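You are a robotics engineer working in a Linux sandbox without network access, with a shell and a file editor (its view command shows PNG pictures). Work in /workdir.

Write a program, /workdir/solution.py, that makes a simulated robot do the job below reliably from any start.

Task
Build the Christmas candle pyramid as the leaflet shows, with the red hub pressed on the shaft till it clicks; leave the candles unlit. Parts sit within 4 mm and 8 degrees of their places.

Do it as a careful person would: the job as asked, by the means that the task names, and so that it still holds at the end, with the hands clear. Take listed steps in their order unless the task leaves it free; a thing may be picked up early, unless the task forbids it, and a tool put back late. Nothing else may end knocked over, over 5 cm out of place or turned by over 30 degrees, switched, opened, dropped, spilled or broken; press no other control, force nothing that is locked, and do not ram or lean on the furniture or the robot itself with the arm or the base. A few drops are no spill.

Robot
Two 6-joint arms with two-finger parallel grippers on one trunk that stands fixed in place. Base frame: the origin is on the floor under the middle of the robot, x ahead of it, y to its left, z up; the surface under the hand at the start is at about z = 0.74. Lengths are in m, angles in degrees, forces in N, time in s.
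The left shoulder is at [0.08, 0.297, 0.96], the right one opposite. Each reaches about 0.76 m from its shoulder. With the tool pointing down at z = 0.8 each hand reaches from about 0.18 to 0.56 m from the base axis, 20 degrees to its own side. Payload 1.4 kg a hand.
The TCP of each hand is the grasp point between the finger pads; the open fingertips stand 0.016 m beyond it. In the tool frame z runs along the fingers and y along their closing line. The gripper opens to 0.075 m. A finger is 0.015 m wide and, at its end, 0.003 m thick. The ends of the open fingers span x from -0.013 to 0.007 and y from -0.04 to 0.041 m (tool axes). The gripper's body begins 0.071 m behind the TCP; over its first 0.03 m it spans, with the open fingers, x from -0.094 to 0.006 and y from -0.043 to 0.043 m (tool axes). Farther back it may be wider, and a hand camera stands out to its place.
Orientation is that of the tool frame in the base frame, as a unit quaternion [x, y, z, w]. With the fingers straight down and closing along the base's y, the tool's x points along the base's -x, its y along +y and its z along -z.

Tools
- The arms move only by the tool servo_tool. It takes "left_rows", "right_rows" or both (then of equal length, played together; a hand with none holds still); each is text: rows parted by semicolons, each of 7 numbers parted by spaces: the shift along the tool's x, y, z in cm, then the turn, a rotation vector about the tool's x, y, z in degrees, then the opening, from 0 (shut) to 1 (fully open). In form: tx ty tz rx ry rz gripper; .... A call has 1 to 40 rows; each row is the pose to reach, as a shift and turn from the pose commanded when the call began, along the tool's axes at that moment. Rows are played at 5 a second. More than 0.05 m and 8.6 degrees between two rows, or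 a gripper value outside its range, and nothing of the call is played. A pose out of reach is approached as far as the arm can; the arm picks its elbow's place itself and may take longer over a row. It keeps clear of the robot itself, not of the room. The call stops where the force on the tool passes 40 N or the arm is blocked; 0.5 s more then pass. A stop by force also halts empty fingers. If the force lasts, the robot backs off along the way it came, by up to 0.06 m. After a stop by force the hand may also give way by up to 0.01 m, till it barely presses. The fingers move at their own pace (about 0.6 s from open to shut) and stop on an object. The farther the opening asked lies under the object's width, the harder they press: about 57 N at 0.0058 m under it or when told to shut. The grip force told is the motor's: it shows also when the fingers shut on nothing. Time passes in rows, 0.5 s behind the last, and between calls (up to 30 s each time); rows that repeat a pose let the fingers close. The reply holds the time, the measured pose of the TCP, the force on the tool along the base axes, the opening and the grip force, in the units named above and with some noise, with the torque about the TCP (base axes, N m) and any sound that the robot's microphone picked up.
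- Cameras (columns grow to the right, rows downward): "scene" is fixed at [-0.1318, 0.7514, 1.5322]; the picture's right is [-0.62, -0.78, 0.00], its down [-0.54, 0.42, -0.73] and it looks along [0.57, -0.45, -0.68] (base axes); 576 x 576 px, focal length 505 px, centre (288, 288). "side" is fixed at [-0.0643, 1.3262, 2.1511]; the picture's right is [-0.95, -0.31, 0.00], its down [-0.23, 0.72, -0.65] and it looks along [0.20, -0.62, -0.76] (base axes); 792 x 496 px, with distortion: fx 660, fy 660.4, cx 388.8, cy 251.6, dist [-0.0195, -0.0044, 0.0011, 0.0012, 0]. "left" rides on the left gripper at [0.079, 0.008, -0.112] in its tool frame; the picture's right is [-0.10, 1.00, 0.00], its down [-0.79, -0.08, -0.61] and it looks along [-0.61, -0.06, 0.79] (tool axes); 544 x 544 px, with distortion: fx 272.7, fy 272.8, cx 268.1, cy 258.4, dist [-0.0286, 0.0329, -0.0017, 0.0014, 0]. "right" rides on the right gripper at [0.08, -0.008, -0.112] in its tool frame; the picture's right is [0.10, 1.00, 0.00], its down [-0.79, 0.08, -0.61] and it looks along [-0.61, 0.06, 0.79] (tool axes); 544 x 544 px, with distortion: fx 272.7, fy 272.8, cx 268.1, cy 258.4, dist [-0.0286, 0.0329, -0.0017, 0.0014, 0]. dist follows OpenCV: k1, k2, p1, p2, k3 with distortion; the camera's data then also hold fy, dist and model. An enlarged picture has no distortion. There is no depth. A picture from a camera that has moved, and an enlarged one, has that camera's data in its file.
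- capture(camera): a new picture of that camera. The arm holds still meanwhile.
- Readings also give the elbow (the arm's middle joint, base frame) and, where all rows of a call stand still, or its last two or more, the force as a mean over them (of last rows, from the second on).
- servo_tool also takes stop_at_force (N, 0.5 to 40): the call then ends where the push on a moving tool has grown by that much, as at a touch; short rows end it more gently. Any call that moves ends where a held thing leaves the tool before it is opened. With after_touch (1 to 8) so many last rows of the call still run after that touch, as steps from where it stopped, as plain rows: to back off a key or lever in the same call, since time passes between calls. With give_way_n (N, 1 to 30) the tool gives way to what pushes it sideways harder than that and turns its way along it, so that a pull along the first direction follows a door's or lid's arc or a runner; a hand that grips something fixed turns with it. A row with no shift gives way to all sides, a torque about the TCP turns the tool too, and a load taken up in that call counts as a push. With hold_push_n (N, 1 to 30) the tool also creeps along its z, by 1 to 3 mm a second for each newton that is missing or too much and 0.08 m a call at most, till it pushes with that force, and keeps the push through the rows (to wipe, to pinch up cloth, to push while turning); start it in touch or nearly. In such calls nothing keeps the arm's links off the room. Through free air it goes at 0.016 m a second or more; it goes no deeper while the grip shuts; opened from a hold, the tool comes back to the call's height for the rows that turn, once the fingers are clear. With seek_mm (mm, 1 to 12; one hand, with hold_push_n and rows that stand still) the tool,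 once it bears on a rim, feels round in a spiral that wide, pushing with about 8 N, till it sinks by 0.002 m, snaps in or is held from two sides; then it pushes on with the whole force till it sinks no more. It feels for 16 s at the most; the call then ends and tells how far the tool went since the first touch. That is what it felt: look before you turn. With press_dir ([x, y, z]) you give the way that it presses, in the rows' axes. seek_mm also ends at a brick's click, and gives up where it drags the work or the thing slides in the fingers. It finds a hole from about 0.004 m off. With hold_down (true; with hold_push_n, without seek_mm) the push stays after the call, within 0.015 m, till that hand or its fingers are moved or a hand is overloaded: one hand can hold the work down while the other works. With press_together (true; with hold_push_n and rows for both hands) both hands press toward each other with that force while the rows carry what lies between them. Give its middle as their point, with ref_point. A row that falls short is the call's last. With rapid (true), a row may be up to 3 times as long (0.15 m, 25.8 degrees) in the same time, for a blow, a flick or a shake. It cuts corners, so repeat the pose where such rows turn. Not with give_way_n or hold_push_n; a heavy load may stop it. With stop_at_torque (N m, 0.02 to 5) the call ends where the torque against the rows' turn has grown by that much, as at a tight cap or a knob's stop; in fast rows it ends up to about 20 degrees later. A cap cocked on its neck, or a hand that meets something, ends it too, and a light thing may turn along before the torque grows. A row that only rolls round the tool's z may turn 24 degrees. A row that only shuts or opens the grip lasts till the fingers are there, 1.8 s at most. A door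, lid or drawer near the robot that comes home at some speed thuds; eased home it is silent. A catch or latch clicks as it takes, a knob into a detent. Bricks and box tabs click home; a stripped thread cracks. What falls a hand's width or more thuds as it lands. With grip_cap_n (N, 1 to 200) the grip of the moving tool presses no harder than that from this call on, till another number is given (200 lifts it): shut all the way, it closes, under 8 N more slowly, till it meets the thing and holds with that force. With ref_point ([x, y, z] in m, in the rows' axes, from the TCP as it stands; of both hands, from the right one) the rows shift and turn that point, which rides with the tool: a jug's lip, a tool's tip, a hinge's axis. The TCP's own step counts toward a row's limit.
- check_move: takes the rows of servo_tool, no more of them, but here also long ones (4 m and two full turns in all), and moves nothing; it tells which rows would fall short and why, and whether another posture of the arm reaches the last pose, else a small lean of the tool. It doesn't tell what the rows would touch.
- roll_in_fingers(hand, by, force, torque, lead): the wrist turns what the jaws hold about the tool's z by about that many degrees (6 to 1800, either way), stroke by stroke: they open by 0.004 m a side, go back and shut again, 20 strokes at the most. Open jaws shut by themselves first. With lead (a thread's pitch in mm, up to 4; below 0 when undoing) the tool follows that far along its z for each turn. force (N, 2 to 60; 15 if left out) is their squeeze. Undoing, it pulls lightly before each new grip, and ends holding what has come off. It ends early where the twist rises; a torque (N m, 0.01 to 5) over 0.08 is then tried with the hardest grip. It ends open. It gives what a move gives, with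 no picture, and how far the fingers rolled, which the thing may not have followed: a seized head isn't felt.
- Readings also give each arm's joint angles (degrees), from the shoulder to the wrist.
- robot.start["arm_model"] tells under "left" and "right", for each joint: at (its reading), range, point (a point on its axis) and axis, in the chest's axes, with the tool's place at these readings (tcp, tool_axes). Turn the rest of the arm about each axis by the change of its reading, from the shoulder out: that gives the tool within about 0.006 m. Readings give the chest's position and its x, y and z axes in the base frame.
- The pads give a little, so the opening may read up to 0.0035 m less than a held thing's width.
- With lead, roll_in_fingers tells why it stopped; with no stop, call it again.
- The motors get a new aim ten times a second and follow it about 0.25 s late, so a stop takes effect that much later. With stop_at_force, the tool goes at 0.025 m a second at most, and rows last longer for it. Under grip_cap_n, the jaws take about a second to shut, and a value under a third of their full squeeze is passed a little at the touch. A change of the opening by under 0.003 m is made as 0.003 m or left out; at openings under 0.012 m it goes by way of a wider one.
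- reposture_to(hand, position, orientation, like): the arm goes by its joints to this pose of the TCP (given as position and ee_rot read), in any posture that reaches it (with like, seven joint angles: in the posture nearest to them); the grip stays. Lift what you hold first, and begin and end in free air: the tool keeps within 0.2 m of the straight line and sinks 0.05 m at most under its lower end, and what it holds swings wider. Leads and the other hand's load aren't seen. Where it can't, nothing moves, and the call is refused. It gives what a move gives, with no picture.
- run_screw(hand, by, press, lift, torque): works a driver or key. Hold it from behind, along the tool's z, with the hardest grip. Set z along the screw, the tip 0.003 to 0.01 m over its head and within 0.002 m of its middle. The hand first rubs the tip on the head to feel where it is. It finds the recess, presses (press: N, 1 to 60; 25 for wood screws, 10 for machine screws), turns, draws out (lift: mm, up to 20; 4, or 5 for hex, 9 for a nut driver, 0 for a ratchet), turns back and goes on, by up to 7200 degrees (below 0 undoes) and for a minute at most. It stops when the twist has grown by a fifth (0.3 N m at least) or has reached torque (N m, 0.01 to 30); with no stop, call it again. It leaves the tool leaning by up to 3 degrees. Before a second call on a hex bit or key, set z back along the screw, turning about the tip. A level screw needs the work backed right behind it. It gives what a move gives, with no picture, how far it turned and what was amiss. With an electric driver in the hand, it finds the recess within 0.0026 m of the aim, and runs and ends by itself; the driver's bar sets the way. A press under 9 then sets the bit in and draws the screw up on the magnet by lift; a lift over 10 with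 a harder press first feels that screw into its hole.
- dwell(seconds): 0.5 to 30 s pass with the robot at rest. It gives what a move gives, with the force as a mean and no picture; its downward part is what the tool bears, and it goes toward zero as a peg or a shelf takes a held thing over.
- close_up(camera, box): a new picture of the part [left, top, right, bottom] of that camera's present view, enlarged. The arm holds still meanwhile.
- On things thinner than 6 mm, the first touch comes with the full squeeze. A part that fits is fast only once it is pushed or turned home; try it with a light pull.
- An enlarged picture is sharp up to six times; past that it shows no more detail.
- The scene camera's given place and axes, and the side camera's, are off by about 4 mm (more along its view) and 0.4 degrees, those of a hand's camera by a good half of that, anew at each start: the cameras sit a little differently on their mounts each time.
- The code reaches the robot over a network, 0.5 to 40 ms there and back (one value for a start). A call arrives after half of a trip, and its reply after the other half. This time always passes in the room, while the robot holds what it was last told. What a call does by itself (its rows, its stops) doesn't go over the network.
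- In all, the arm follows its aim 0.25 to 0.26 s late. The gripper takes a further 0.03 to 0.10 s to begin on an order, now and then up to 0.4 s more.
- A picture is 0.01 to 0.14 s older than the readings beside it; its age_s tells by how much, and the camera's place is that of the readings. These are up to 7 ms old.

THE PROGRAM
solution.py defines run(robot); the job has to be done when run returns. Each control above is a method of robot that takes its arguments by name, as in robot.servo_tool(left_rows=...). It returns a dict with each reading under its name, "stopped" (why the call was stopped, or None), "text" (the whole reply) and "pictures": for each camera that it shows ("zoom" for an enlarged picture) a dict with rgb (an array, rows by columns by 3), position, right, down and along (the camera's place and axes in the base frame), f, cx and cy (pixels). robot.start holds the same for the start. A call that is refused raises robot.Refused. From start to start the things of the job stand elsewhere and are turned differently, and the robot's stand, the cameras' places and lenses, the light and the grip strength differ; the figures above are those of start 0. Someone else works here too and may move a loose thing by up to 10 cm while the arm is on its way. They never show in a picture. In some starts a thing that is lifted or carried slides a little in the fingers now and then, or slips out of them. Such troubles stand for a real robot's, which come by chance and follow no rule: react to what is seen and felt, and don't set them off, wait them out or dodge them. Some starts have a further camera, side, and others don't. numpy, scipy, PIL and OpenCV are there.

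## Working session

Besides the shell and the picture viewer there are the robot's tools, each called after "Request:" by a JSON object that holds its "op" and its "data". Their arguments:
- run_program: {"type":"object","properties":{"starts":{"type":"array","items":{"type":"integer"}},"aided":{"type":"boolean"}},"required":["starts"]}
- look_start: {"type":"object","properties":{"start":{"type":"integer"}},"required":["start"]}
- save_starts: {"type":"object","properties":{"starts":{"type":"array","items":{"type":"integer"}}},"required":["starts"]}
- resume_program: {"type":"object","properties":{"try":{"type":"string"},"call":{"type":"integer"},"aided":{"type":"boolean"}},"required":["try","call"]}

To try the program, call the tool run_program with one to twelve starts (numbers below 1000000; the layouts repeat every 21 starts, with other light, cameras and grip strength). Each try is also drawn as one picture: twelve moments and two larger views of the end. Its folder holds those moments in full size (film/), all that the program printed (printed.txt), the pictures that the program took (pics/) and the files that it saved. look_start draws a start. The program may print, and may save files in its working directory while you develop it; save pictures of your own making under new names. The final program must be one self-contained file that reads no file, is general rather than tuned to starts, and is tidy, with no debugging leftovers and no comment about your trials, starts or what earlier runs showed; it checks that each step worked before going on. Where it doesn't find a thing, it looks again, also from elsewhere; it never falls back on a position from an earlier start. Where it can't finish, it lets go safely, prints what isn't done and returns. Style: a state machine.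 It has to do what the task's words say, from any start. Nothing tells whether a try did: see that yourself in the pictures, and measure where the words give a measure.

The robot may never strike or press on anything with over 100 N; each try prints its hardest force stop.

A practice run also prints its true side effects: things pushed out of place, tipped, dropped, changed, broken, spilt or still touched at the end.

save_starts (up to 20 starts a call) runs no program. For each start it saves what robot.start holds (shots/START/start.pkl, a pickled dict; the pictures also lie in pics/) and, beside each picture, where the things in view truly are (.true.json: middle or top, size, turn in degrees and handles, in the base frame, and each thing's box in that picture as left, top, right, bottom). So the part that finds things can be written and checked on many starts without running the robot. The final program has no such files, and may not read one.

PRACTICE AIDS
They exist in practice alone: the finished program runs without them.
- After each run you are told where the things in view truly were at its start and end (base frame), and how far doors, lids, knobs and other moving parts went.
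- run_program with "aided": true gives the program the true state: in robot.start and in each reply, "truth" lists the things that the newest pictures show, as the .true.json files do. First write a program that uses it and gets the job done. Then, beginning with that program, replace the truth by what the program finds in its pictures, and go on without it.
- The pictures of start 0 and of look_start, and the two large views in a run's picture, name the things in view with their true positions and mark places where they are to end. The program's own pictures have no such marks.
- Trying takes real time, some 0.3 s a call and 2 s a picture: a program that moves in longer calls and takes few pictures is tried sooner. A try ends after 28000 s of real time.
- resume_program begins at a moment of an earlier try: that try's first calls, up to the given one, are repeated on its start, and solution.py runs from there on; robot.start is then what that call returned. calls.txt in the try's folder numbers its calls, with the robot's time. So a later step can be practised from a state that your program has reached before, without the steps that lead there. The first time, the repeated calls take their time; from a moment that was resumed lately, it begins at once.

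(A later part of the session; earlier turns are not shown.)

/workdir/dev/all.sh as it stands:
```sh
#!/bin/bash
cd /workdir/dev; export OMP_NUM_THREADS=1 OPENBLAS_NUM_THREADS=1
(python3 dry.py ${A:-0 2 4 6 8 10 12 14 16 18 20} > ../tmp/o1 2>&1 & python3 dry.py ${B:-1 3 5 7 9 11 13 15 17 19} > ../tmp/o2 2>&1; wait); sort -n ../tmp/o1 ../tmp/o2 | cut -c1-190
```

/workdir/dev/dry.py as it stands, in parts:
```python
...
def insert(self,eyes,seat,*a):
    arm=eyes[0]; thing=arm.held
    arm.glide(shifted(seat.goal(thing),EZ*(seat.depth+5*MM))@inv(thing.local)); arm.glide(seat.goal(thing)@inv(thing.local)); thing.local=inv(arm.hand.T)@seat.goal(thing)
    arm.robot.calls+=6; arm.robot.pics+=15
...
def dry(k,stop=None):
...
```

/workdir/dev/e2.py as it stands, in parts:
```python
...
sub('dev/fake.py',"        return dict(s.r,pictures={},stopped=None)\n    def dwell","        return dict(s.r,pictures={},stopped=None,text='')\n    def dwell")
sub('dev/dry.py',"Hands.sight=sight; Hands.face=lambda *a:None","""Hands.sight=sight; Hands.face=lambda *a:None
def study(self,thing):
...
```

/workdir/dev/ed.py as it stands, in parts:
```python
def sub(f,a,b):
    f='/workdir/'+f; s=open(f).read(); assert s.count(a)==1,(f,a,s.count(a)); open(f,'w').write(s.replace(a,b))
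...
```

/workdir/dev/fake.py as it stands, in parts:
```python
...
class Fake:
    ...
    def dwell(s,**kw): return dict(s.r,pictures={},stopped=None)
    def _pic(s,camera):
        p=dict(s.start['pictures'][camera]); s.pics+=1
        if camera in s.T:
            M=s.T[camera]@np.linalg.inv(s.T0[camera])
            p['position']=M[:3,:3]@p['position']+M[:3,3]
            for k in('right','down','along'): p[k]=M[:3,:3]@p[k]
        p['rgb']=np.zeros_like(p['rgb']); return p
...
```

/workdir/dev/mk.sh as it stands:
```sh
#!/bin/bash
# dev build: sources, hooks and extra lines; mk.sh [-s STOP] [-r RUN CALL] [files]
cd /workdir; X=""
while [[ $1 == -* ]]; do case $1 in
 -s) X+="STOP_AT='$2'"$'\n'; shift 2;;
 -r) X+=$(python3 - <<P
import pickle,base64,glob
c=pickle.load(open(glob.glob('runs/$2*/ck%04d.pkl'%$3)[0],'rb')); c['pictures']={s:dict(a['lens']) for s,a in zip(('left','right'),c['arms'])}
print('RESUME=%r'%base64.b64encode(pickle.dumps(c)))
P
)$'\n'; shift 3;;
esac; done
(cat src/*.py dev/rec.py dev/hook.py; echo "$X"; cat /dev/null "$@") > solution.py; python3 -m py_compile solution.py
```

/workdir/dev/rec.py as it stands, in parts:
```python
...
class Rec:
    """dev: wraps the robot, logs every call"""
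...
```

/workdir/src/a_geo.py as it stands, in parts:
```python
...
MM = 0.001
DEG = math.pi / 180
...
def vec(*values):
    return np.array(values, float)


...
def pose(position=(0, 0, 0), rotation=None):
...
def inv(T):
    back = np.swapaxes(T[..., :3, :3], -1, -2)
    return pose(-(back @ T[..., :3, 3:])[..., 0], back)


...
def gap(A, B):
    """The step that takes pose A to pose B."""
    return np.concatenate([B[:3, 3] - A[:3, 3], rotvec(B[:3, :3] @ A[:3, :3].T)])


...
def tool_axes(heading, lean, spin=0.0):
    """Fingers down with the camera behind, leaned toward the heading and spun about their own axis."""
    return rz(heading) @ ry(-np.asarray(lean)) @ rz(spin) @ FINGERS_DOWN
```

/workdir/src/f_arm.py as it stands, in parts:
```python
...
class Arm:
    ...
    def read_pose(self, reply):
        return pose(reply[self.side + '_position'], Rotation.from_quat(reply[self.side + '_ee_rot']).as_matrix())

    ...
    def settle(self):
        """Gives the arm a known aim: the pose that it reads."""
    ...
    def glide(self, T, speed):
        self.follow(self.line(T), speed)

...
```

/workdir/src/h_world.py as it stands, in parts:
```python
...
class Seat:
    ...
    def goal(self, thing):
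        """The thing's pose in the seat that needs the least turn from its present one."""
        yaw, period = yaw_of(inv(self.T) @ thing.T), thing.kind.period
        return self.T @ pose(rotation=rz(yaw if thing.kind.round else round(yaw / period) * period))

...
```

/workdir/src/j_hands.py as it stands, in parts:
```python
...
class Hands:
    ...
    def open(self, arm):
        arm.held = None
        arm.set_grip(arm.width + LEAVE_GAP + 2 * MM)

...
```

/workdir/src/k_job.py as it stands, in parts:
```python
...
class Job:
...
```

```bash
cd /workdir; cat src/k_job.py; cat dev/fake.py dev/hook.py dev/rec.py dev/off.py dev/ed.py dev/d.sh dev/base.py
```

```text
# ---------------------------------------------------------------------------------------------
# The job as a state machine. Each state is a method that returns the next state.
# ---------------------------------------------------------------------------------------------

Step = collections.namedtuple('Step', 'name seats pivot')
MOST_STATES, MOST_TROUBLES, MOST_TROUBLES_IN_A_ROW = 700, 40, 9


class Job:
    def __init__(self, robot):
        self.robot, self.world = robot, World(robot)
        self.hands = Hands(self.world)
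        self.base, self.turntable, self.snowman, self.cross, self.hub = (
            self.world.named(name)[0] for name in ('base', 'turntable', 'snowman', 'cross', 'hub'))
        base, turntable = self.base, self.turntable

        def seats(carrier, radius, angles, z, *sizes):
            return [Seat(carrier, pose(polar(radius * MM, angle * DEG, z * MM), rz(angle * DEG)), *sizes) for angle in angles]

        self.steps = [Step('turntable', seats(base, 0, [0], 6, 12), None),
                      Step('snowman', seats(turntable, 35, [180], 16, 7), turntable),
                      Step('tree', seats(turntable, 35, [60, -60], 16, 7), turntable),
                      Step('pillar', seats(base, 73.5, [45, -45, 135, -135], 8, 10), None),
                      Step('cross', seats(base, 0, [0], 133, 12, 2, 56), None),
                      Step('candle', seats(base, 85, [0, 90, -90, 180], 6, 12), base),
                      Step('hub', seats(turntable, 0, [30], 165, 15, 6), turntable),
                      Step('paddle', seats(self.hub, 19, range(0, 360, 60), 7, 13), turntable)]
        self.step = self.route = self.trouble = self.motion = None
        self.clicked, self.shaken, self.twist, self.most_seated = False, False, 0.0, 0
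        self.tries, self.troubles = collections.Counter(), 0

    def run(self, state=None):
        state = state or self.survey
        for _ in range(MOST_STATES):
            log('==', state.__name__, 'call', self.robot.n, 'cpu %.0f' % time.process_time())
            try:
                state = state()
            except Exception as trouble:
                log('!! trouble', repr(trouble), '' if isinstance(trouble, (Blocked, Lost)) else __import__('traceback').format_exc())
                self.trouble, self.troubles, self.shaken = trouble, self.troubles + 1, True
                state = self.recover if self.troubles < MOST_TROUBLES and self.may('recover', MOST_TROUBLES_IN_A_ROW) else None
            if state is None:
                break
        self.finish()

    def may(self, what, most):
        """Counts a try at something since the last part was seated. Returns whether it is allowed."""
        self.tries[what] += 1
        return self.tries[what] <= most

    def free_seats(self, step):
        return [seat for seat in step.seats if not any(part.seat is seat for part in self.world.parts)]

    # ----- finding the parts

    def survey(self):
        """Looks over the whole kit, checks what is known of each part and searches for the others."""
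        world, views = self.world, []
        left, right = world.arms
        if not world.things:
            right.glide(right.stand @ pose((0.27, -0.22, 1.02), tool_axes(0, 0)), 30 * MM)
        for arm in world.arms:
            if arm.gain is None and arm is right:
                right.anchor = left.stand @ pose(right.root)
                right.moved_to(right.reading)
            if arm.gain is None:
                world.find_tray(arm)
            else:
                arm.forget()
            stations = [(spot + world.rng.normal(0, 0.015, 2) * bool(self.troubles), slant + world.rng.normal(0, 0.15, 2) * bool(self.troubles), spin)
                        for spot, slant, spin in STATIONS[arm.side]]
            taken = world.tour(arm, stations, 0.35)
            if len(taken) < len(stations):
                world.find_tray(arm)
                taken = world.tour(arm, stations, 0.35)
            views += taken
        unchecked = [thing for thing in world.things if not world.holder(thing)]
        for _ in range(4):
            for thing in sorted(unchecked, key=lambda thing: len(thing.chain())):
                if all(part.known for part in thing.chain()):
                    unchecked.remove(thing)
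                    self.check(thing, views)
            if len(world.things) < len(world.parts):
                self.search_seats(views)
            if len(world.things) < len(world.parts):
                world.find(views, *WHOLE_KIT)
        self.shaken = False
        if len(world.things) < len(world.parts):
            raise NoWay('not in sight: ' + ', '.join(part.kind.name for part in world.parts if not part.known))
        return self.choose

    def check(self, thing, views):
        if thing is self.turntable and thing.seat:
            self.world.find_turn(thing, views)
        if not self.world.confirm(thing, thing.T, views, True):
            thing.lose()
        elif thing.seat and not self.fixed(thing) and not thing.seat.takes(thing):
            thing.unseat()

    def fixed(self, thing):
        """Whether later parts sit on the thing, and so show that it sits well."""
        if thing.kind.name == 'pillar':
            return bool(self.cross.seat)
        return thing in (self.turntable, self.cross, self.hub) and self.clicked or len(self.world.riders(thing)) > 1

    def search_seats(self, views):
        """A part that has slipped from the fingers may have fallen into its place."""
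        for step in self.steps:
            for seat in self.free_seats(step):
                part = next((part for part in self.world.named(step.name) if not part.known), None)
                if part and (seat.carrier.seat or seat.carrier is self.base and self.base.known):
                    if self.world.confirm(part, seat.T, views, False) and seat.takes(part):
                        part.attach(seat.carrier, part.covariance)
                        part.seat = seat

    # ----- the leaflet's steps

    def choose(self):
        """Takes up the first step that isn't done."""
        world, base = self.world, self.base
        seated = sum(bool(part.seat) for part in world.parts)
        if seated > self.most_seated:
            self.most_seated, self.tries = seated, collections.Counter()
        if self.shaken:
            return self.survey
        self.step = next((step for step in self.steps if self.free_seats(step)), None)
        if self.hub.seat and not self.clicked:
            return self.press
        if self.step is None:
            return self.inspect
        if self.step.name not in ('hub', 'paddle') and not self.tries['turn'] and not world.loads():
            if abs(self.twist) > 12 * DEG and self.may('turn back', 2):
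                self.motion = base, -self.twist, np.zeros(3)
                return self.steer
            if base.T[0, 3] > 18 * MM and self.may('shift', 2):
                self.motion = base, 0.0, vec(0, np.clip(base.T[1, 3], -20 * MM, 20 * MM), 0) - base.T[:3, 3] * (1, 1, 0)
                return self.steer
        return self.plan

    def router(self, tight=False):
        """The seats at the back come first, as the parts in front would be in the way."""
        world, step = self.world, self.step
        things = [thing for thing in world.named(step.name) if not thing.seat]
        things = [thing for thing in things if world.holder(thing)] or [thing for thing in things if not buried(world, thing)] or things
        seats = self.free_seats(step)
        if step.name in ('pillar', 'tree'):
            farthest = max(seat.T[0, 3] for seat in seats)
            seats = [seat for seat in seats if seat.T[0, 3] > farthest - 40 * MM]
        return Router(world, things, seats[:1] if step.name == 'candle' else seats, step.pivot or self.base, tight)

    def plan(self):
        """Chooses how the next part gets to its seat. The longer that takes, the less it asks of a route."""
        world, step = self.world, self.step
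        if step.name == 'snowman':
            self.hands.study(self.snowman)
        t0 = time.time()  # dev
        span = 0 if not step.pivot else 90 if step.pivot is self.base else 45 if step.name == 'hub' else 180
        turns = [turn * DEG for turn in range(15 - span, span, 15) if turn]
        good = GOOD - max(self.tries['pass'] + self.tries['turn'] - 2, 0) * MM
        route = self.router().best(turns, good)
        if route.score < 2 * MM and not world.loads():
            route = max(route, self.router(tight=True).best(turns, good), key=SCORE)
        log('   route', step.name, '%.1f' % (route.score * 1000), [(g.arm.side, round(math.acos(-g.G[2, 2]) / DEG), np.round(apply(g.G, (-.003, 0, .006)) * 1000)) for g in route.grips], 'turn %.0f' % (route.turn / DEG), '%.1fs' % (time.time() - t0))
        if not route.score:
            raise NoWay('no grip brings the %s to its place' % step.name)
        self.route = route
        if route.turn:
            self.tries['turn'] += 1
            self.motion = step.pivot, route.turn, np.zeros(3)
            return self.steer
        return self.take if not world.holder(route.thing) else self.hand_over if route.grips else self.put

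    def steer(self):
        """Turns the rotor or the base, or shifts the base, stroke by stroke."""
        world = self.world
        carrier, turn, shift = self.motion
        handles = world.riders(self.hub) if carrier is self.turntable and self.clicked else [carrier]
        handle, grip, share = stroke(world, handles, carrier, turn, shift)
        if not grip:
            raise NoWay('the %s cannot be moved' % carrier.kind.name)
        log('   stroke', carrier.kind.name, handle.kind.name, grip.arm.side, 'lean %.0f' % (math.acos(-grip.G[2, 2]) / DEG), 'at', grip.G[:3, 3] * 1000, '%.0f' % (turn / DEG), shift * 1000, 'share %.2f' % share, '%.1f' % (grip.score * 1000))
        before = carrier.T
        self.hands.steer(handle, carrier, grip, turn * share, shift * share)
        moved = gap(before, carrier.T)
        log('   moved', moved[:3] * 1000, moved[3:] / DEG)
        self.twist += moved[5] * (carrier is self.base)
        self.motion = carrier, turn and turn - moved[5], shift * (1 - share)
        more = abs(self.motion[1]) > 7 * DEG or share < 1 and np.any(shift)
        return self.steer if more and self.may('stroke', 12) else self.plan if world.loads() else self.choose

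    def take(self):
        self.hands.take(self.route.thing, self.route.grips[0])
        return self.plan

    def hand_over(self):
        self.tries['pass'] += 1
        self.hands.hand_over(self.route.thing, self.route.grips[1], self.route.posture)
        return self.plan

    def put(self):
        """The cross slides down the shaft, over its shoulder, before it meets the pillars."""
        thing, guides = self.route.thing, []
        arm = self.world.holder(thing)
        score, seat, T = self.router().seating(0.0)
        log('   put', arm.side, 'lean %.0f' % (math.acos(-T[2, 2]) / DEG), seat.T[:3, 3] * 1000, '%.1f' % (score * 1000))
        if thing is self.cross:
            axes = (inv(self.turntable.T) @ seat.T)[:3, :3]
            guides = [Seat(self.turntable, pose(EZ * z * MM, axes), 8, 5.5) for z in (172, 156)]
        clicks = arm.clicks
        self.hands.put(arm, guides + [seat], T)
        self.clicked |= thing is self.hub and arm.clicks > clicks
        return self.plan if arm.held else self.verify

    def verify(self):
        """A part that doesn't sit well is taken out and put in again."""
        thing = self.route.thing
        if thing is self.snowman:
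            self.hands.study(thing)
        if not thing.seat.takes(thing) and not (thing is self.hub and self.clicked) and self.may('again', 4):
            thing.unseat()
        return self.choose

    def press(self):
        grip = pressing_grip(self.world, self.hub)
        if not grip or not self.may('press', 4):
            raise NoWay('the hub cannot be pressed home')
        clicks = grip.arm.clicks
        try:
            self.hands.press(self.hub, grip)
        finally:
            self.clicked = grip.arm.clicks > clicks
        self.clicked |= self.tries['press'] > 1 and self.hub.seat.miss(self.hub)[2] > -0.7 * MM
        return self.choose

    def inspect(self):
        """Brings the snowman to the front and looks everything over once more."""
        turn = -yaw_of(self.turntable.local)
        if abs(turn) > 5 * DEG and self.may('front', 3):
            self.motion = self.turntable, turn, np.zeros(3)
            return self.steer
        return self.survey if self.may('inspect', 1) else None

    # ----- troubles and the end

    def recover(self):
        """Frees the hands. A part that is still in one is kept, unless it can't be made out or fails again and again."""
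        self.hands.get_free(self.trouble)
        if self.route:
            self.route.thing.failures += 1
        for arm in self.world.arms:
            if arm.held:
                if not self.hands.regain(arm) or not arm.held.failures % 4:
                    return self.lay_down
                if not isinstance(self.trouble, Lost) or self.trouble.thing is arm.held:
                    return self.plan
        return self.survey

    def lay_down(self):
        self.hands.lay_down(next(arm for arm in self.world.arms if arm.held))
        return self.survey

    def finish(self):
        """Empties the hands, takes them away and tells what isn't done."""
        for arm in self.world.arms:
            if arm.held:
                    self.hands.lay_down(arm)
            for arm in self.world.arms:
                arm.held = None
            self.hands.get_free(self.trouble)
        for arm in self.world.arms:
                self.world.park(arm)
        undone = ['%s (%d)' % (step.name, len(self.free_seats(step))) for step in self.steps if self.free_seats(step)]
        undone += ['pressing the hub'] * (not self.clicked)
        print('Not done: %s. Last trouble: %s.' % (', '.join(undone), self.trouble) if undone else 'The pyramid is built.')


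def run(robot):
    Job(robot).run()
# dev: a kinematic stand-in for the robot, to try the logic offline
import pickle, numpy as np
from scipy.spatial.transform import Rotation as R_
class Fake:
    class Refused(Exception): pass
    def __init__(s,n,truth=True):
        import json
        s.start=pickle.load(open(f'/workdir/shots/{n}/start.pkl','rb')); s.r={k:v for k,v in s.start.items() if k!='pictures'}
        if truth:
            from truths import things
            s.start['truth']=things(n)
        s.T={h:s._pose(h) for h in('left','right')}; s.T0=dict(s.T); s.held=dict(left=0,right=0); s.rows=0; s.calls=0; s.pics=0
    def _pose(s,h):
        T=np.eye(4); T[:3,3]=s.r[h+'_position']; T[:3,:3]=R_.from_quat(s.r[h+'_ee_rot']).as_matrix(); return T
    def servo_tool(s,**kw):
        s.calls+=1
        for h in('left','right'):
            if h+'_rows' in kw:
                rows=np.array([[float(v) for v in r.split()] for r in kw[h+'_rows'].split(';')]); s.rows+=len(rows)
                assert len(rows)<=40
                S=np.eye(4); S[:3,3]=rows[-1,:3]/100; S[:3,:3]=R_.from_rotvec(np.radians(rows[-1,3:6])).as_matrix(); s.T[h]=s.T[h]@S
                s.r[h+'_position']=list(s.T[h][:3,3]); s.r[h+'_ee_rot']=list(R_.from_matrix(s.T[h][:3,:3]).as_quat()); s.r[h+'_gripper_width']=rows[-1,6]*.075 or s.held[h]
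        return dict(s.r,pictures={},stopped=None,text='')
    def dwell(s,**kw): return dict(s.r,pictures={},stopped=None)
    def _pic(s,camera):
        p=dict(s.start['pictures'][camera]); s.pics+=1
        if camera in s.T:
            M=s.T[camera]@np.linalg.inv(s.T0[camera])
            p['position']=M[:3,:3]@p['position']+M[:3,3]
            for k in('right','down','along'): p[k]=M[:3,:3]@p[k]
        p['rgb']=np.zeros_like(p['rgb']); return p
    def capture(s,camera): return dict(pictures={camera:s._pic(camera)},stopped=None)
    def close_up(s,camera,box): return dict(pictures={'zoom':s._pic(camera)},stopped=None)
# ---- dev hooks
import pickle as _pk
_n=[0]
def _state(w):
    ps=w.parts
    return dict(things=[(t.kind.name if t.known else '?',t.T,ps.index(t.parent) if t.parent in ps else ([a.hand for a in w.arms].index(t.parent)-2 if t.parent else None)) for t in ps],
                arms=[dict(T=a.hand.T,cam=a.camera.local,width=a.width,stand=a.stand,state=a.state,cmd=a.aim(),read=a.reading,force=a.force,gain=a.gain) for a in w.arms])
def overlay(view,frames,solids=None,scale=1,fit=None,size=None):
    if size: scale=size/view.rgb.shape[1]
    im=cv2.resize(view.rgb,None,fx=scale,fy=scale,interpolation=cv2.INTER_CUBIC if scale>=1 else cv2.INTER_AREA)
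    for o,sup in zip(fit.outlines,np.split(getattr(fit,'marks',np.zeros(0)),np.cumsum([len(o) for o in fit.outlines])[:-1])):
        if o.view is view:
            px=view.distorted(view.pixels(o.points())[0])*scale
            for p,s in zip(px,sup): cv2.circle(im,tuple(np.int32((p-.5)*16)),10,(0,255,0) if s>.25 else (255,0,255),-1,cv2.LINE_AA,4)
    return im
_match=World.match
def _match2(self,arms,views,loose,reaches):
    before=_state(self); dbt=[a.doubt() for a in arms]; h0=[a.hand.T for a in arms]; l0={t:t.local for t in loose}; cov={self.parts.index(t):t.covariance+c for t,c in loose.items()}
    f=_match(self,arms,views,loose,reaches); _n[0]+=1
    old=[fr.local for fr in f.free]
    for fr,l in zip(f.free,f.poses): fr.local=l
    u=np.r_[[MM]*3,[DEG]*3]; fm=lambda g:' '.join('%5.1f'%v for v in g/u)
    log('     look %d%s tray %.2f/%d'%(_n[0],' WIDE'*(reaches[0]==20),*f.support(self.tray)),' '.join('| %s %s m%.0f'%(a.side[0],fm(gap(h,a.hand.T)),gap(h,a.hand.T)@np.linalg.solve(d,gap(h,a.hand.T))) for a,h,d in zip(arms,h0,dbt)))
    for t in loose: log('       %-9s %.2f/%-3d %s | sd %s'%(t.kind.name,*f.support(t),fm(gap(l0[t],t.local)),fm(np.sqrt(np.diag(f.spread(t))))))
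    arms[0].robot.note('fit',id=_n[0],sides=[a.side for a in arms],pics=[(v.pic,v.side) for v in views],before=before,after=_state(self),loose=cov,reaches=reaches,doubt=dbt)
    cv2.imwrite('look%03d.jpg'%_n[0],np.hstack([overlay(v,None,fit=f) for v in views])[:,:,::-1],[1,80])
    for fr,l in zip(f.free,old): fr.local=l
    return f
World.match=_match2
_snap=Arm.snap
def _snap2(self,*a):
    v=_snap(self,*a); v.pic=self.robot.k; v.side=self.side; return v
Arm.snap=_snap2
_logf=open('dev.txt','w')
def log(*a):
    print(*a,file=_logf); _logf.flush()
np.set_printoptions(precision=2,suppress=True,linewidth=190)
_ARM='droop anchor state covariance command reading play mount lens grip gain due width'.split()
def checkpoint(job):
    w=job.world; ps=w.parts; S=[s for st in job.steps for s in st.seats]; fr=ps+[a.hand for a in w.arms]
    return dict(parts=[dict(local=t.local,covariance=t.covariance,known=t.known,facing=t.facing,failures=t.failures,parent=fr.index(t.parent) if t.parent else None,seat=S.index(t.seat) if t.seat else None) for t in ps],
        arms=[dict({k:({q:v for q,v in a.lens.items() if q!='rgb'} if k=='lens' else getattr(a,k,None)) for k in _ARM},cam=a.camera.local,held=ps.index(a.held) if a.held else None) for a in w.arms],
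        job={k:v for k,v in vars(job).items() if isinstance(v,(bool,int,float,np.ndarray,np.bool_,collections.Counter))},n=job.robot.n)
def restore(job,c,reply=None):
    w=job.world; ps=w.parts; S=[s for st in job.steps for s in st.seats]; fr=ps+[a.hand for a in w.arms]
    for t,d in zip(ps,c['parts']):
        vars(t).update(d); t.parent=None if d['parent'] is None else fr[d['parent']]; t.seat=None if d['seat'] is None else S[d['seat']]
    for a,d in zip(w.arms,c['arms']):
        for k in _ARM: setattr(a,k,d.get(k,getattr(a,k,None)))
        a.lens=dict(a.lens,rgb=np.zeros((544,544,3),np.uint8)); a.camera.local=d['cam']; a.stalk.local=pose(d['cam'][:3,3]); a.held=None if d['held'] is None else ps[d['held']]
        a.moved_to(a.reading)
        for finger,sign in zip(a.fingers,(1,-1)): finger.local=pose((0,sign*a.width/2,0))
    vars(job).update(c['job'])
_choose=Job.choose
def choose(self):
    _pk.dump(checkpoint(self),open('ck%04d.pkl'%self.robot.n,'wb'))
    st=next((s for s in self.steps if self.free_seats(s)),None)
    if st and st.name==STOP_AT: return None
    return _choose(self)
Job.choose=choose
STOP_AT=None; RESUME=None
def run(robot):
    robot=Rec(robot)
    if RESUME:
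        import base64; c=_pk.loads(base64.b64decode(RESUME)); robot.start=dict(robot.start,pictures=c['pictures']); robot.n=c['n']
    job=Job(robot)
    if RESUME: restore(job,c)
    try: job.run(job.choose if RESUME else None)
    finally: _pk.dump(checkpoint(job),open('end.pkl','wb'))
    print('seated',sum(t.seat is not None for t in job.world.parts),'troubles',job.troubles,'calls',robot.n)
import pickle as _pk
class Rec:
    """dev: wraps the robot, logs every call"""
    def __init__(s,robot):
        s._r=robot; s.start=robot.start; s.Refused=robot.Refused; s.n=0; s.k=0
        s._f=open('log.pkl','wb'); s._put('start',{},robot.start,0)
    def _put(s,name,kw,r,dt):
        o={k:v for k,v in r.items() if k!='pictures'}
        o['pictures']={c:{k:v for k,v in p.items() if k!='rgb'} for c,p in r['pictures'].items()}
        if r['pictures'] and name!='start': s.k+=1
        _pk.dump(dict(name=name,kw=kw,r=o,pic=s.k,n=s.n,dt=dt),s._f); s._f.flush()
    def note(s,tag,**kw):
        _pk.dump(dict(name='note',tag=tag,kw=kw,n=s.n,pic=s.k),s._f); s._f.flush()
    def __getattr__(s,name):
        def f(**kw):
            t=time.time(); r=getattr(s._r,name)(**kw); s.n+=1
            s._put(name,kw,r,time.time()-t); return r
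        return f
# offline harness: restore a checkpoint on a stand-in robot, replay the logged looks
from base import *
import glob,pickle
from fake import Fake
_h=open('/workdir/dev/hook.py').read(); exec(_h[_h.index('_ARM='):_h.index('_choose=')])
def log(*a): print(*a)
import base as _b; _b.log=log
def rundir(run): return sorted(glob.glob(f'/workdir/runs/{run}') or glob.glob(f'/workdir/runs/{run}*'))[0]
_kinds={}; _prep=Kind.prepare
def _prep2(self,arm):
    if self.name not in _kinds: _prep(self,arm); _kinds[self.name]=self.grasps,self.widths,self.costs
    self.grasps,self.widths,self.costs=_kinds[self.name]
Kind.prepare=_prep2
make_kinds=functools.cache(make_kinds); tray_shape=functools.cache(tray_shape); palm_shape=functools.cache(palm_shape); finger_shape=functools.cache(finger_shape); camera_shape=functools.cache(camera_shape)
def job_at(run,ck='end'):
    d=rundir(run); r=Fake(int(d.split('start')[1])%21,False); r.n=0; job=Job(r)
    c=pickle.load(open(f'{d}/end.pkl' if ck=='end' else f'{d}/ck{ck:04d}.pkl','rb')); restore(job,c)
    for a in job.world.arms:
        r.T[a.side]=a.command; r.r[a.side+'_position']=list(a.command[:3,3]); r.r[a.side+'_ee_rot']=list(Rotation.from_matrix(a.command[:3,:3]).as_quat()); r.r[a.side+'_gripper_width']=a.width
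    return job
def set_state(w,st):
    fr=w.parts+[None]*0
    for a,d in zip(w.arms,st['arms']):
        a.hand.local=d['T']; a.camera.local=d['cam']; a.stalk.local=pose(d['cam'][:3,3]); a.width=d['width']; a.gain=d['gain']; a.held=None
        for f,s in zip(a.fingers,(1,-1)): f.local=pose((0,s*a.width/2,0))
    for t,(n,T,p) in zip(w.parts,st['things']):
        t.known=n!='?'; t.parent=None; t.local=T
    for t,(n,T,p) in zip(w.parts,st['things']):
        if p is not None:
            Frame.attach(t,w.parts[p] if p>=0 else w.arms[p+2].hand)
            if p<0: w.arms[p+2].held=t
def notes(run):
    d=rundir(run); L=load(d); P={}
    for e in L:
        if e['name']!='note' and e['r']['pictures'] and e['name']!='start': P[e['pic']]=e
    return {e['kw']['id']:dict(e['kw'],n=e['n'],get=lambda e=e:[(pic(d,P[k]),s) for k,s in e['kw']['pics']]) for e in L if e['name']=='note' and e['tag']=='fit'}
def views_of(w,n,when='after'):
    set_state(w,n[when]); arm={a.side:a for a in w.arms}
    return [View(p,arm[s].camera,arm[s].gain) for p,s in n['get']()]
def kept(w,N,ids):
    return [v.keep(w.hands()) for i in ids for v in views_of(w,N[i])]
def sub(f,a,b):
    f='/workdir/'+f; s=open(f).read(); assert s.count(a)==1,(f,a,s.count(a)); open(f,'w').write(s.replace(a,b))
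def between(f,a,b,new):
    f='/workdir/'+f; s=open(f).read(); i=s.index(a); j=s.index(b,i) if b else len(s); open(f,'w').write(s[:i]+new+s[j:])
A,B,C,Dd,E,F,G,H,I,J,K=('src/'+n+'.py' for n in 'a_geo b_shape c_parts d_see e_find f_arm g_plan h_world i_grips j_hands k_job'.split())
#!/bin/bash
# d.sh RUN [from-line-pattern]: the log without the looks
grep -v "^     " /workdir/runs/$1/dev.txt | cut -c1-${W:-150}
import sys,os; sys.path.insert(0,'/workdir/dev')
for _f in sorted(os.listdir('/workdir/src')):
    if _f.endswith('.py'): exec(compile(open('/workdir/src/'+_f).read(),_f,'exec'))
from logs import *
np.set_printoptions(precision=2,suppress=True,linewidth=190)
def save(f,im): cv2.imwrite(f,np.ascontiguousarray(im[:,:,::-1]))
def read_pose(r,h): return pose(r[h+'_position'],Rotation.from_quat(r[h+'_ee_rot']).as_matrix())
def overlay(view,frames,solids=None,scale=1,fit=None,size=None):
    if size: scale=size/view.rgb.shape[1]
    im=cv2.resize(view.rgb,None,fx=scale,fy=scale,interpolation=cv2.INTER_CUBIC if scale>=1 else cv2.INTER_AREA)
    if fit:
        for o,sup in zip(fit.outlines,np.split(getattr(fit,'marks',np.zeros(0)),np.cumsum([len(o) for o in fit.outlines])[:-1])):
            if o.view is view:
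                px=view.distorted(view.pixels(o.points())[0])*scale
                for p,s in zip(px,sup): cv2.circle(im,tuple(np.int32((p-.5)*16)),10,(0,255,0) if s>.25 else (255,0,255),-1,cv2.LINE_AA,4)
    elif frames:
        o=Outline(view,frames,solids or frames,spacing=4/scale,most=2000)
        for p in view.distorted(o.pixel)*scale: cv2.circle(im,tuple(np.int32((p-.5)*16)),8,(0,255,255),-1,cv2.LINE_AA,4)
    return im
def grid(ims,cols):
    h=max(i.shape[0] for i in ims); w=max(i.shape[1] for i in ims)
    out=np.zeros((h*((len(ims)+cols-1)//cols),w*cols,3),np.uint8)
    for k,i in enumerate(ims): out[h*(k//cols):h*(k//cols)+i.shape[0],w*(k%cols):w*(k%cols)+i.shape[1]]=i
    return out
```

```bash
cd /workdir; cat src/g_plan.py; cd dev; python3 - <<'P'
from ed import *
sub('dev/dry.py',"@inv(thing.local)); arm.glide(seat.goal(thing)@inv(thing.local)); thing","@inv(thing.local),.01); arm.glide(seat.goal(thing)@inv(thing.local),.01); thing")
sub('dev/fake.py',"    def _pic(s,camera):","    def reposture_to(s,**kw): return dict(s.r,pictures={},stopped=None,time_s=0)\n    def _pic(s,camera):")
P
time ./all.sh
```

```text
< truncated: earlier output is in /tmp/bash_jobs.1000/40313c8ea2f8/stdout >
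elf.coarse):
            squares = (balls ** 2).sum(-1)[..., None] - 2 * balls @ self.coarse.T + (self.coarse ** 2).sum(1)
            gaps.append((np.sqrt(np.maximum(squares.min(2), 0)) - LINK_RADII).min(1) - 10 * MM)
        if self.balls is not None:
            gaps.append((norm(balls[:, :, None] - self.balls) - LINK_RADII[:, None] - LINK_RADII).min((1, 2)) - 15 * MM)
            gaps.append((norm(corners[:, :, None] - self.balls) - LINK_RADII).min((1, 2)) - 20 * MM)
        low, high = corners.min((0, 1)) - FAR, corners.max((0, 1)) + FAR
        near = self.cloud[((self.cloud > low) & (self.cloud < high)).all(1)]
        if len(near):
            gaps.append(hand_distance(arm, apply(np.float32(inv(T)), near), opening).min(1))
            if load:
                gaps.append(load[0].distance(apply(np.float32(inv(T @ load[1])), near)).min(1) - 2 * MM)
        return np.minimum(np.min(gaps, 0), FAR - 3 * MM)

    def way(self, start, goal, opening, load=None):
        """Postures that lead from start to goal, found by growing a tree from each; None if there are none.
        The longer the search takes, the less room it asks for."""
        arm, rng, ends = self.arm, np.random.default_rng(0), np.array([start, goal])
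        at_ends = np.minimum(self.clearance(ends, opening, load), 14 * MM) - 1.5 * MM

        def marks(q):
            return apply(arm.pose_at(q), vec((0, 0, 0), (0.09, 0, -0.12), (-0.04, 0, -0.2)))

        def apart(a, b):
            return norm(marks(a) - marks(b)).max(-1) + 0.06 * np.abs(a - b).max(-1)

        def advance(a, b, margin):
            """b if the straight way to it is free, or else a posture well short of what is in the way."""
            q = a + (b - a) * np.linspace(0, 1, 3 + int(apart(a, b) / (12 * MM)))[:, None]
            need = np.minimum(margin, (at_ends + apart(q[:, None], ends) / 8).min(1))
            for k in range(1, len(q), 6):
                tight = self.clearance(q[k:k + 6], opening, load) < need[k:k + 6]
                if tight.any():
                    return q[int((k + tight.argmax() - 1) * 0.7)]
            return b

        def grow(tree, target, margin):
            branch = tree[apart(np.array([branch[-1] for branch in tree]), target).argmin()]
            reached = advance(branch[-1], target, margin)
            if reached is target or apart(reached, branch[-1]) > 10 * MM:
                tree.append(branch + [reached])
                return tree[-1]
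            return branch

        def targets(end):
            """Postures around an end and, in turn, ones that are drawn back from the work."""
            yield end
            for size in itertools.cycle((0.04, 0.1, 0.06, 0.15)):
                T = arm.pose_at(end)
                step = (rng.normal(0, 0.5, 3) * (1, 1, 0) + EZ * rng.random() - T[:3, 2] * rng.random()) * size
                near = shifted(T, step)
                q = start + (goal - start) * rng.uniform(-0.1, 1.1) + rng.normal(0, 0.2, 6)
                q[1:3] += rng.uniform(-1, 0), rng.uniform(-0.4, 0.7)
                yield from (q for q, room in map(arm.angles, (near, arm.pose_at(q)))
                            if room > 0.02 and not (load and arm.pose_at(q)[0, 3] < min(TABLE_EDGE + 60 * MM, T[0, 3])))

        trees, sources = [[[start]], [[goal]]], [targets(start), targets(goal)]
        for k, margin in enumerate(np.repeat(vec(14, 8, 4, 1.5) * MM, (40, 60, 80, 150))):
            own = grow(trees[k % 2], next(sources[k % 2]), margin)
            other = grow(trees[1 - k % 2], own[-1], margin)
            if other[-1] is own[-1]:
                path = (own + other[-2::-1])[::-1 if k % 2 else 1]
                way = [0]
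                while way[-1] < len(path) - 1:
                    way.append(next((i for i in range(len(path) - 1, way[-1] + 1, -1)
                                     if advance(path[way[-1]], path[i], max(margin, 8 * MM)) is path[i]), way[-1] + 1))
                return np.array(path)[way[1:]]
        return None
Still running in the background as job /tmp/bash_jobs.1000/40313c8ea2f8 (pid 9799).
```

```bash
cd /workdir; tail -n 22 /tmp/bash_jobs.1000/40313c8ea2f8/stdout; sed -n 1,85p src/g_plan.py
```

```text
        return None
0 kit 502 212 seated 20 over 0 steer 5 calls 459 pics 612 64s None 
1 kit 460 11 seated 20 over 1 steer 4 calls 458 pics 612 71s None 
2 kit 516 59 seated 20 over 0 steer 4 calls 444 pics 604 51s None 
3 kit 586 214 seated 20 over 0 steer 5 calls 451 pics 608 43s None 
4 kit 566 61 seated 20 over 1 steer 7 calls 479 pics 634 47s None 
5 kit 508 48 seated 20 over 0 steer 4 calls 444 pics 602 45s None 
6 kit 583 161 seated 20 over 0 steer 6 calls 460 pics 614 39s None 
7 kit 522 155 seated 20 over 0 steer 5 calls 456 pics 610 39s None 
8 kit 556 6 seated 19 over 0 steer 3 calls 419 pics 571 40s paddle !! NoWay('no grip brings the paddle to its place') plan < dry
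9 kit 526 58 seated 20 over 2 steer 4 calls 461 pics 620 61s None 
10 kit 506 71 seated 20 over 2 steer 3 calls 456 pics 616 56s None 
11 kit 512 159 seated 20 over 1 steer 4 calls 452 pics 610 48s None 
12 kit 513 166 seated 20 over 1 steer 4 calls 454 pics 612 61s None 
13 kit 566 126 seated 20 over 2 steer 4 calls 465 pics 622 59s None 
14 kit 579 158 seated 20 over 0 steer 6 calls 461 pics 618 53s None 
15 kit 528 115 seated 20 over 1 steer 4 calls 456 pics 612 52s None 
16 kit 571 5 seated 19 over 1 steer 4 calls 444 pics 591 59s paddle !! NoWay('no grip brings the paddle to its place') plan < dry
17 kit 468 67 seated 20 over 1 steer 6 calls 470 pics 624 85s None 
18 kit 558 52 seated 20 over 0 steer 7 calls 466 pics 622 61s None 
19 kit 587 55 seated 20 over 0 steer 15 calls 536 pics 678 140s None 
20 kit 571 155 seated 20 over 1 steer 4 calls 453 pics 610 49s None 


# ---------------------------------------------------------------------------------------------
# Planning: clearance from the room, the kit and the other arm; ways between postures.
# ---------------------------------------------------------------------------------------------

TABLE_TOP = -9 * MM
TRAY_BOX = vec((-212, -380, -9), (130, 380, 0)) * MM
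ROOM = np.concatenate([[TRAY_BOX], vec(
    ((-265, -600, -60), (220, 600, -9)),       # table
    ((-310, -999, -99), (400, -570, 999)),     # armoire
    ((-999, 580, -99), (400, 999, 999)),       # left wall
    ((128, -450, 55), (400, 450, 105)),        # ledge under the leaflets
    ((155, -450, 55), (400, 450, 190)),        # leaflets
    ((170, -999, 190), (400, 999, 999)),
    ((30, -520, 497), (400, 520, 999)),        # shelf
    ((-110, 415, -9), (110, 600, 35)),         # cloths
    ((-230, -560, -9), (100, -392, 28))) * MM])
TRUNK = vec([(-0.4, -0.44, 0.84), (0.185, 0.44, 0.905)])


def box_distance(points, boxes):
    """From points (..., 3) to the nearest of some boxes, each given by two corners."""
    nearest = np.full(points.shape[:-1], 1.0)
    low, high = points.reshape(-1, 3).min(0) - 0.08, points.reshape(-1, 3).max(0) + 0.08
    for start, end in boxes[(boxes[:, 0] < high).all(1) & (boxes[:, 1] > low).all(1)]:
        out = np.maximum(start - points, points - end)
        nearest = np.minimum(nearest, norm(np.maximum(out, 0)) + np.minimum(out.max(-1), 0))
    return nearest


def hand_distance(arm, points, opening):
    """How far points, given in the tool's axes, lie from the fingers; the body counts as 3 mm larger."""
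    folded = points.copy()
    folded[..., 1] = np.abs(points[..., 1]) - opening / 2
    body = np.minimum(arm.hand.shape.distance(points), arm.stalk.shape.distance(points - np.float32(arm.stalk.local[:3, 3])))
    return np.minimum(arm.fingers[0].shape.distance(folded), body - 3 * MM)


def hand_points(arm, opening, which):
    """The hand's skin or corners, in the tool's axes."""
    places = [np.zeros(3), arm.stalk.local[:3, 3], EY * opening / 2, -EY * opening / 2]
    return np.vstack([getattr(frame.shape, which) + place for frame, place in zip(arm.solids(), places)])


class Space:
    """What an arm has to keep clear of."""

    def __init__(self, arm, solids, other=None):
        self.arm = arm
        self.balls = None if other is None else other.balls_at(other.q)
        solids = list(solids) + (other.solids() if other else [])
        cloud = np.vstack([apply(solid.T, solid.shape.skin) for solid in solids])
        self.cloud = np.float32(cloud[(cloud[:, 2] > 0.5 * MM) | (box_distance(cloud, ROOM[:1]) > 0.5 * MM)])
        self.coarse = thinned(self.cloud[self.cloud[:, 2] > 30 * MM], 15 * MM)

    def clearance(self, q, opening, load=None):
        """The least gap in each posture, up to FAR. load is a shape and its pose in the hand."""
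        q = np.reshape(q, (-1, 6))
        return np.concatenate([self.gaps(q[k:k + 12], opening, load) for k in range(0, len(q), 12)] + [np.zeros(0)])

    def gaps(self, q, opening, load):
        arm = self.arm
        T, balls = arm.pose_at(q), arm.balls_at(q)
        corners = hand_points(arm, opening, 'corners')
        if load:
            corners = np.vstack([corners, apply(load[1], load[0].corners)])
        corners = apply(T, corners)
        gaps = [box_distance(corners, ROOM).min(1), (box_distance(balls, ROOM) - LINK_RADII).min(1),
                box_distance(apply(inv(arm.stand), corners), TRUNK).min(1) - 5 * MM,
                (box_distance(apply(inv(arm.stand), balls[:, 5:]), TRUNK) - LINK_RADII[5:]).min(1)]
        if len(self.coarse):
            squares = (balls ** 2).sum(-1)[..., None] - 2 * balls @ self.coarse.T + (self.coarse ** 2).sum(1)
            gaps.append((np.sqrt(np.maximum(squares.min(2), 0)) - LINK_RADII).min(1) - 10 * MM)
        if self.balls is not None:
            gaps.append((norm(balls[:, :, None] - self.balls) - LINK_RADII[:, None] - LINK_RADII).min((1, 2)) - 15 * MM)
            gaps.append((norm(corners[:, :, None] - self.balls) - LINK_RADII).min((1, 2)) - 20 * MM)
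        low, high = corners.min((0, 1)) - FAR, corners.max((0, 1)) + FAR
        near = self.cloud[((self.cloud > low) & (self.cloud < high)).all(1)]
        if len(near):
            gaps.append(hand_distance(arm, apply(np.float32(inv(T)), near), opening).min(1))
            if load:
                gaps.append(load[0].distance(apply(np.float32(inv(T @ load[1])), near)).min(1) - 2 * MM)
        return np.minimum(np.min(gaps, 0), FAR - 3 * MM)
```

```bash
cd /workdir; cat > dev/x_settle.py <<'P'
def run(robot):
    robot=Rec(robot); job=Job(robot); w=job.world
    left,right=w.arms
    right.glide(right.stand @ pose((0.27, -0.22, 1.02), tool_axes(0, 0)), 30 * MM)
    u=vec(MM,MM,MM,DEG,DEG,DEG)
    for k in range(3):
        left.glide(left.stand @ pose((0.30+.03*k, 0.25-.05*k, 1.0), tool_axes(0, (20*k)*DEG)), 30 * MM)
        r=robot.dwell(seconds=.5); print('cmd-read',gap(left.read_pose(r),left.command)/u)
        left.command=left.read_pose(r)
        left.settle()
        r=robot.dwell(seconds=.5); print(' after settle',gap(left.read_pose(r),left.command)/u)
        left.glide(left.stand @ pose((0.30, 0.25, 1.02), tool_axes(0, 0)), 30 * MM)
        r=robot.dwell(seconds=.5); print(' after move',gap(left.read_pose(r),left.command)/u)
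    print(open('dev.txt').read())
P
dev/mk.sh dev/x_settle.py && echo ok
```

```text
ok
```

Request:
{"op": "run_program", "data": {"starts": [0]}}

```text
start 0: the program ran to its end; ended at 26 s after 22 calls; force stops 0; side effects: none; picture: runs/032_start0/film.png
truly, at the start (base frame, m): eight-sided pyramid base middle [0.52, 0.21, 0.758], turned -90.0 degrees; white turntable middle [0.565, -0.109, 0.84], turned -90.0 degrees; wooden snowman middle [0.294, 0.41, 0.769], turned 92.0 degrees; wooden fir tree middle [0.34, 0.473, 0.782], turned 13.0 degrees; wooden fir tree middle [0.314, 0.17, 0.782], turned 150.0 degrees; turned pillar middle [0.432, 0.072, 0.819], turned -90.0 degrees; turned pillar middle [0.432, 0.026, 0.819], turned -90.0 degrees; turned pillar middle [0.432, -0.02, 0.819], turned -90.0 degrees; turned pillar middle [0.432, -0.066, 0.819], turned -90.0 degrees; top cross middle [0.565, 0.018, 0.761], turned -90.0 degrees; fan paddle middle [0.433, 0.53, 0.771], turned -90.0 degrees; fan paddle middle [0.354, 0.597, 0.749], turned -87.0 degrees; fan paddle middle [0.454, 0.395, 0.756], turned -12.0 degrees; fan paddle middle [0.569, 0.53, 0.771], turned -90.0 degrees; fan paddle middle [0.569, 0.455, 0.771], turned -90.0 degrees; fan paddle middle [0.569, 0.38, 0.771], turned -90.0 degrees
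truly, at the end (base frame, m): eight-sided pyramid base middle [0.52, 0.21, 0.758], turned -90.0 degrees; white turntable middle [0.565, -0.109, 0.84], turned -90.0 degrees; wooden snowman middle [0.294, 0.41, 0.769], turned 92.0 degrees; wooden fir tree middle [0.34, 0.473, 0.782], turned 13.0 degrees; wooden fir tree middle [0.314, 0.17, 0.782], turned 150.0 degrees; turned pillar middle [0.432, 0.072, 0.819], turned -90.0 degrees; turned pillar middle [0.432, 0.026, 0.819], turned -90.0 degrees; turned pillar middle [0.432, -0.02, 0.819], turned -90.0 degrees; turned pillar middle [0.432, -0.066, 0.819], turned -90.0 degrees; top cross middle [0.565, 0.018, 0.761], turned -90.0 degrees; fan paddle middle [0.433, 0.53, 0.771], turned -90.0 degrees; fan paddle middle [0.354, 0.597, 0.749], turned -87.0 degrees; fan paddle middle [0.454, 0.395, 0.756], turned -12.0 degrees; fan paddle middle [0.569, 0.53, 0.771], turned -90.0 degrees; fan paddle middle [0.569, 0.455, 0.771], turned -90.0 degrees; fan paddle middle [0.569, 0.38, 0.771], turned -90.0 degrees
cmd-read [-0.46 -0.61  0.16 -0.15  0.09  0.02]
 after settle [-0.6   0.   -0.4   0.    0.11  0.  ]
 after move [-0.47 -0.45  0.45  0.    0.43 -0.18]
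cmd-read [ 1.1   0.16  0.42 -0.1  -0.19  0.16]
 after settle [ 0.2  -0.1   0.   -0.   -0.11 -0.  ]
 after move [-0.7  -0.19 -0.54 -0.03  0.32 -0.25]
cmd-read [ 0.35 -0.41  1.   -0.53 -0.35  0.29]
 after settle [ 0.1 -0.1  0.2  0.   0.   0. ]
 after move [ 0.7   0.61  0.16 -0.15  0.21 -0.36]
   settle left [0. 0. 0. 0. 0. 0.] [ 0.6   0.    0.4   0.   -0.11  0.  ] 0.7000000000000002 None
   settle left [0. 0. 0. 0. 0. 0.] [-0.2   0.    0.    0.    0.11  0.  ] 0.6999999999999993 None
   settle left [0. 0. 0. 0. 0. 0.] [-0.1  0.1 -0.2  0.   0.   0. ] 0.8000000000000007 None
```

```bash
cd /workdir; ls runs | tail -n 3; dev/mk.sh && tail -n 5 solution.py
```

```text
031_start7
031_start9
032_start0
    if RESUME: restore(job,c)
    try: job.run(job.choose if RESUME else None)
    finally: _pk.dump(checkpoint(job),open('end.pkl','wb'))
    print('seated',sum(t.seat is not None for t in job.world.parts),'troubles',job.troubles,'calls',robot.n)
```

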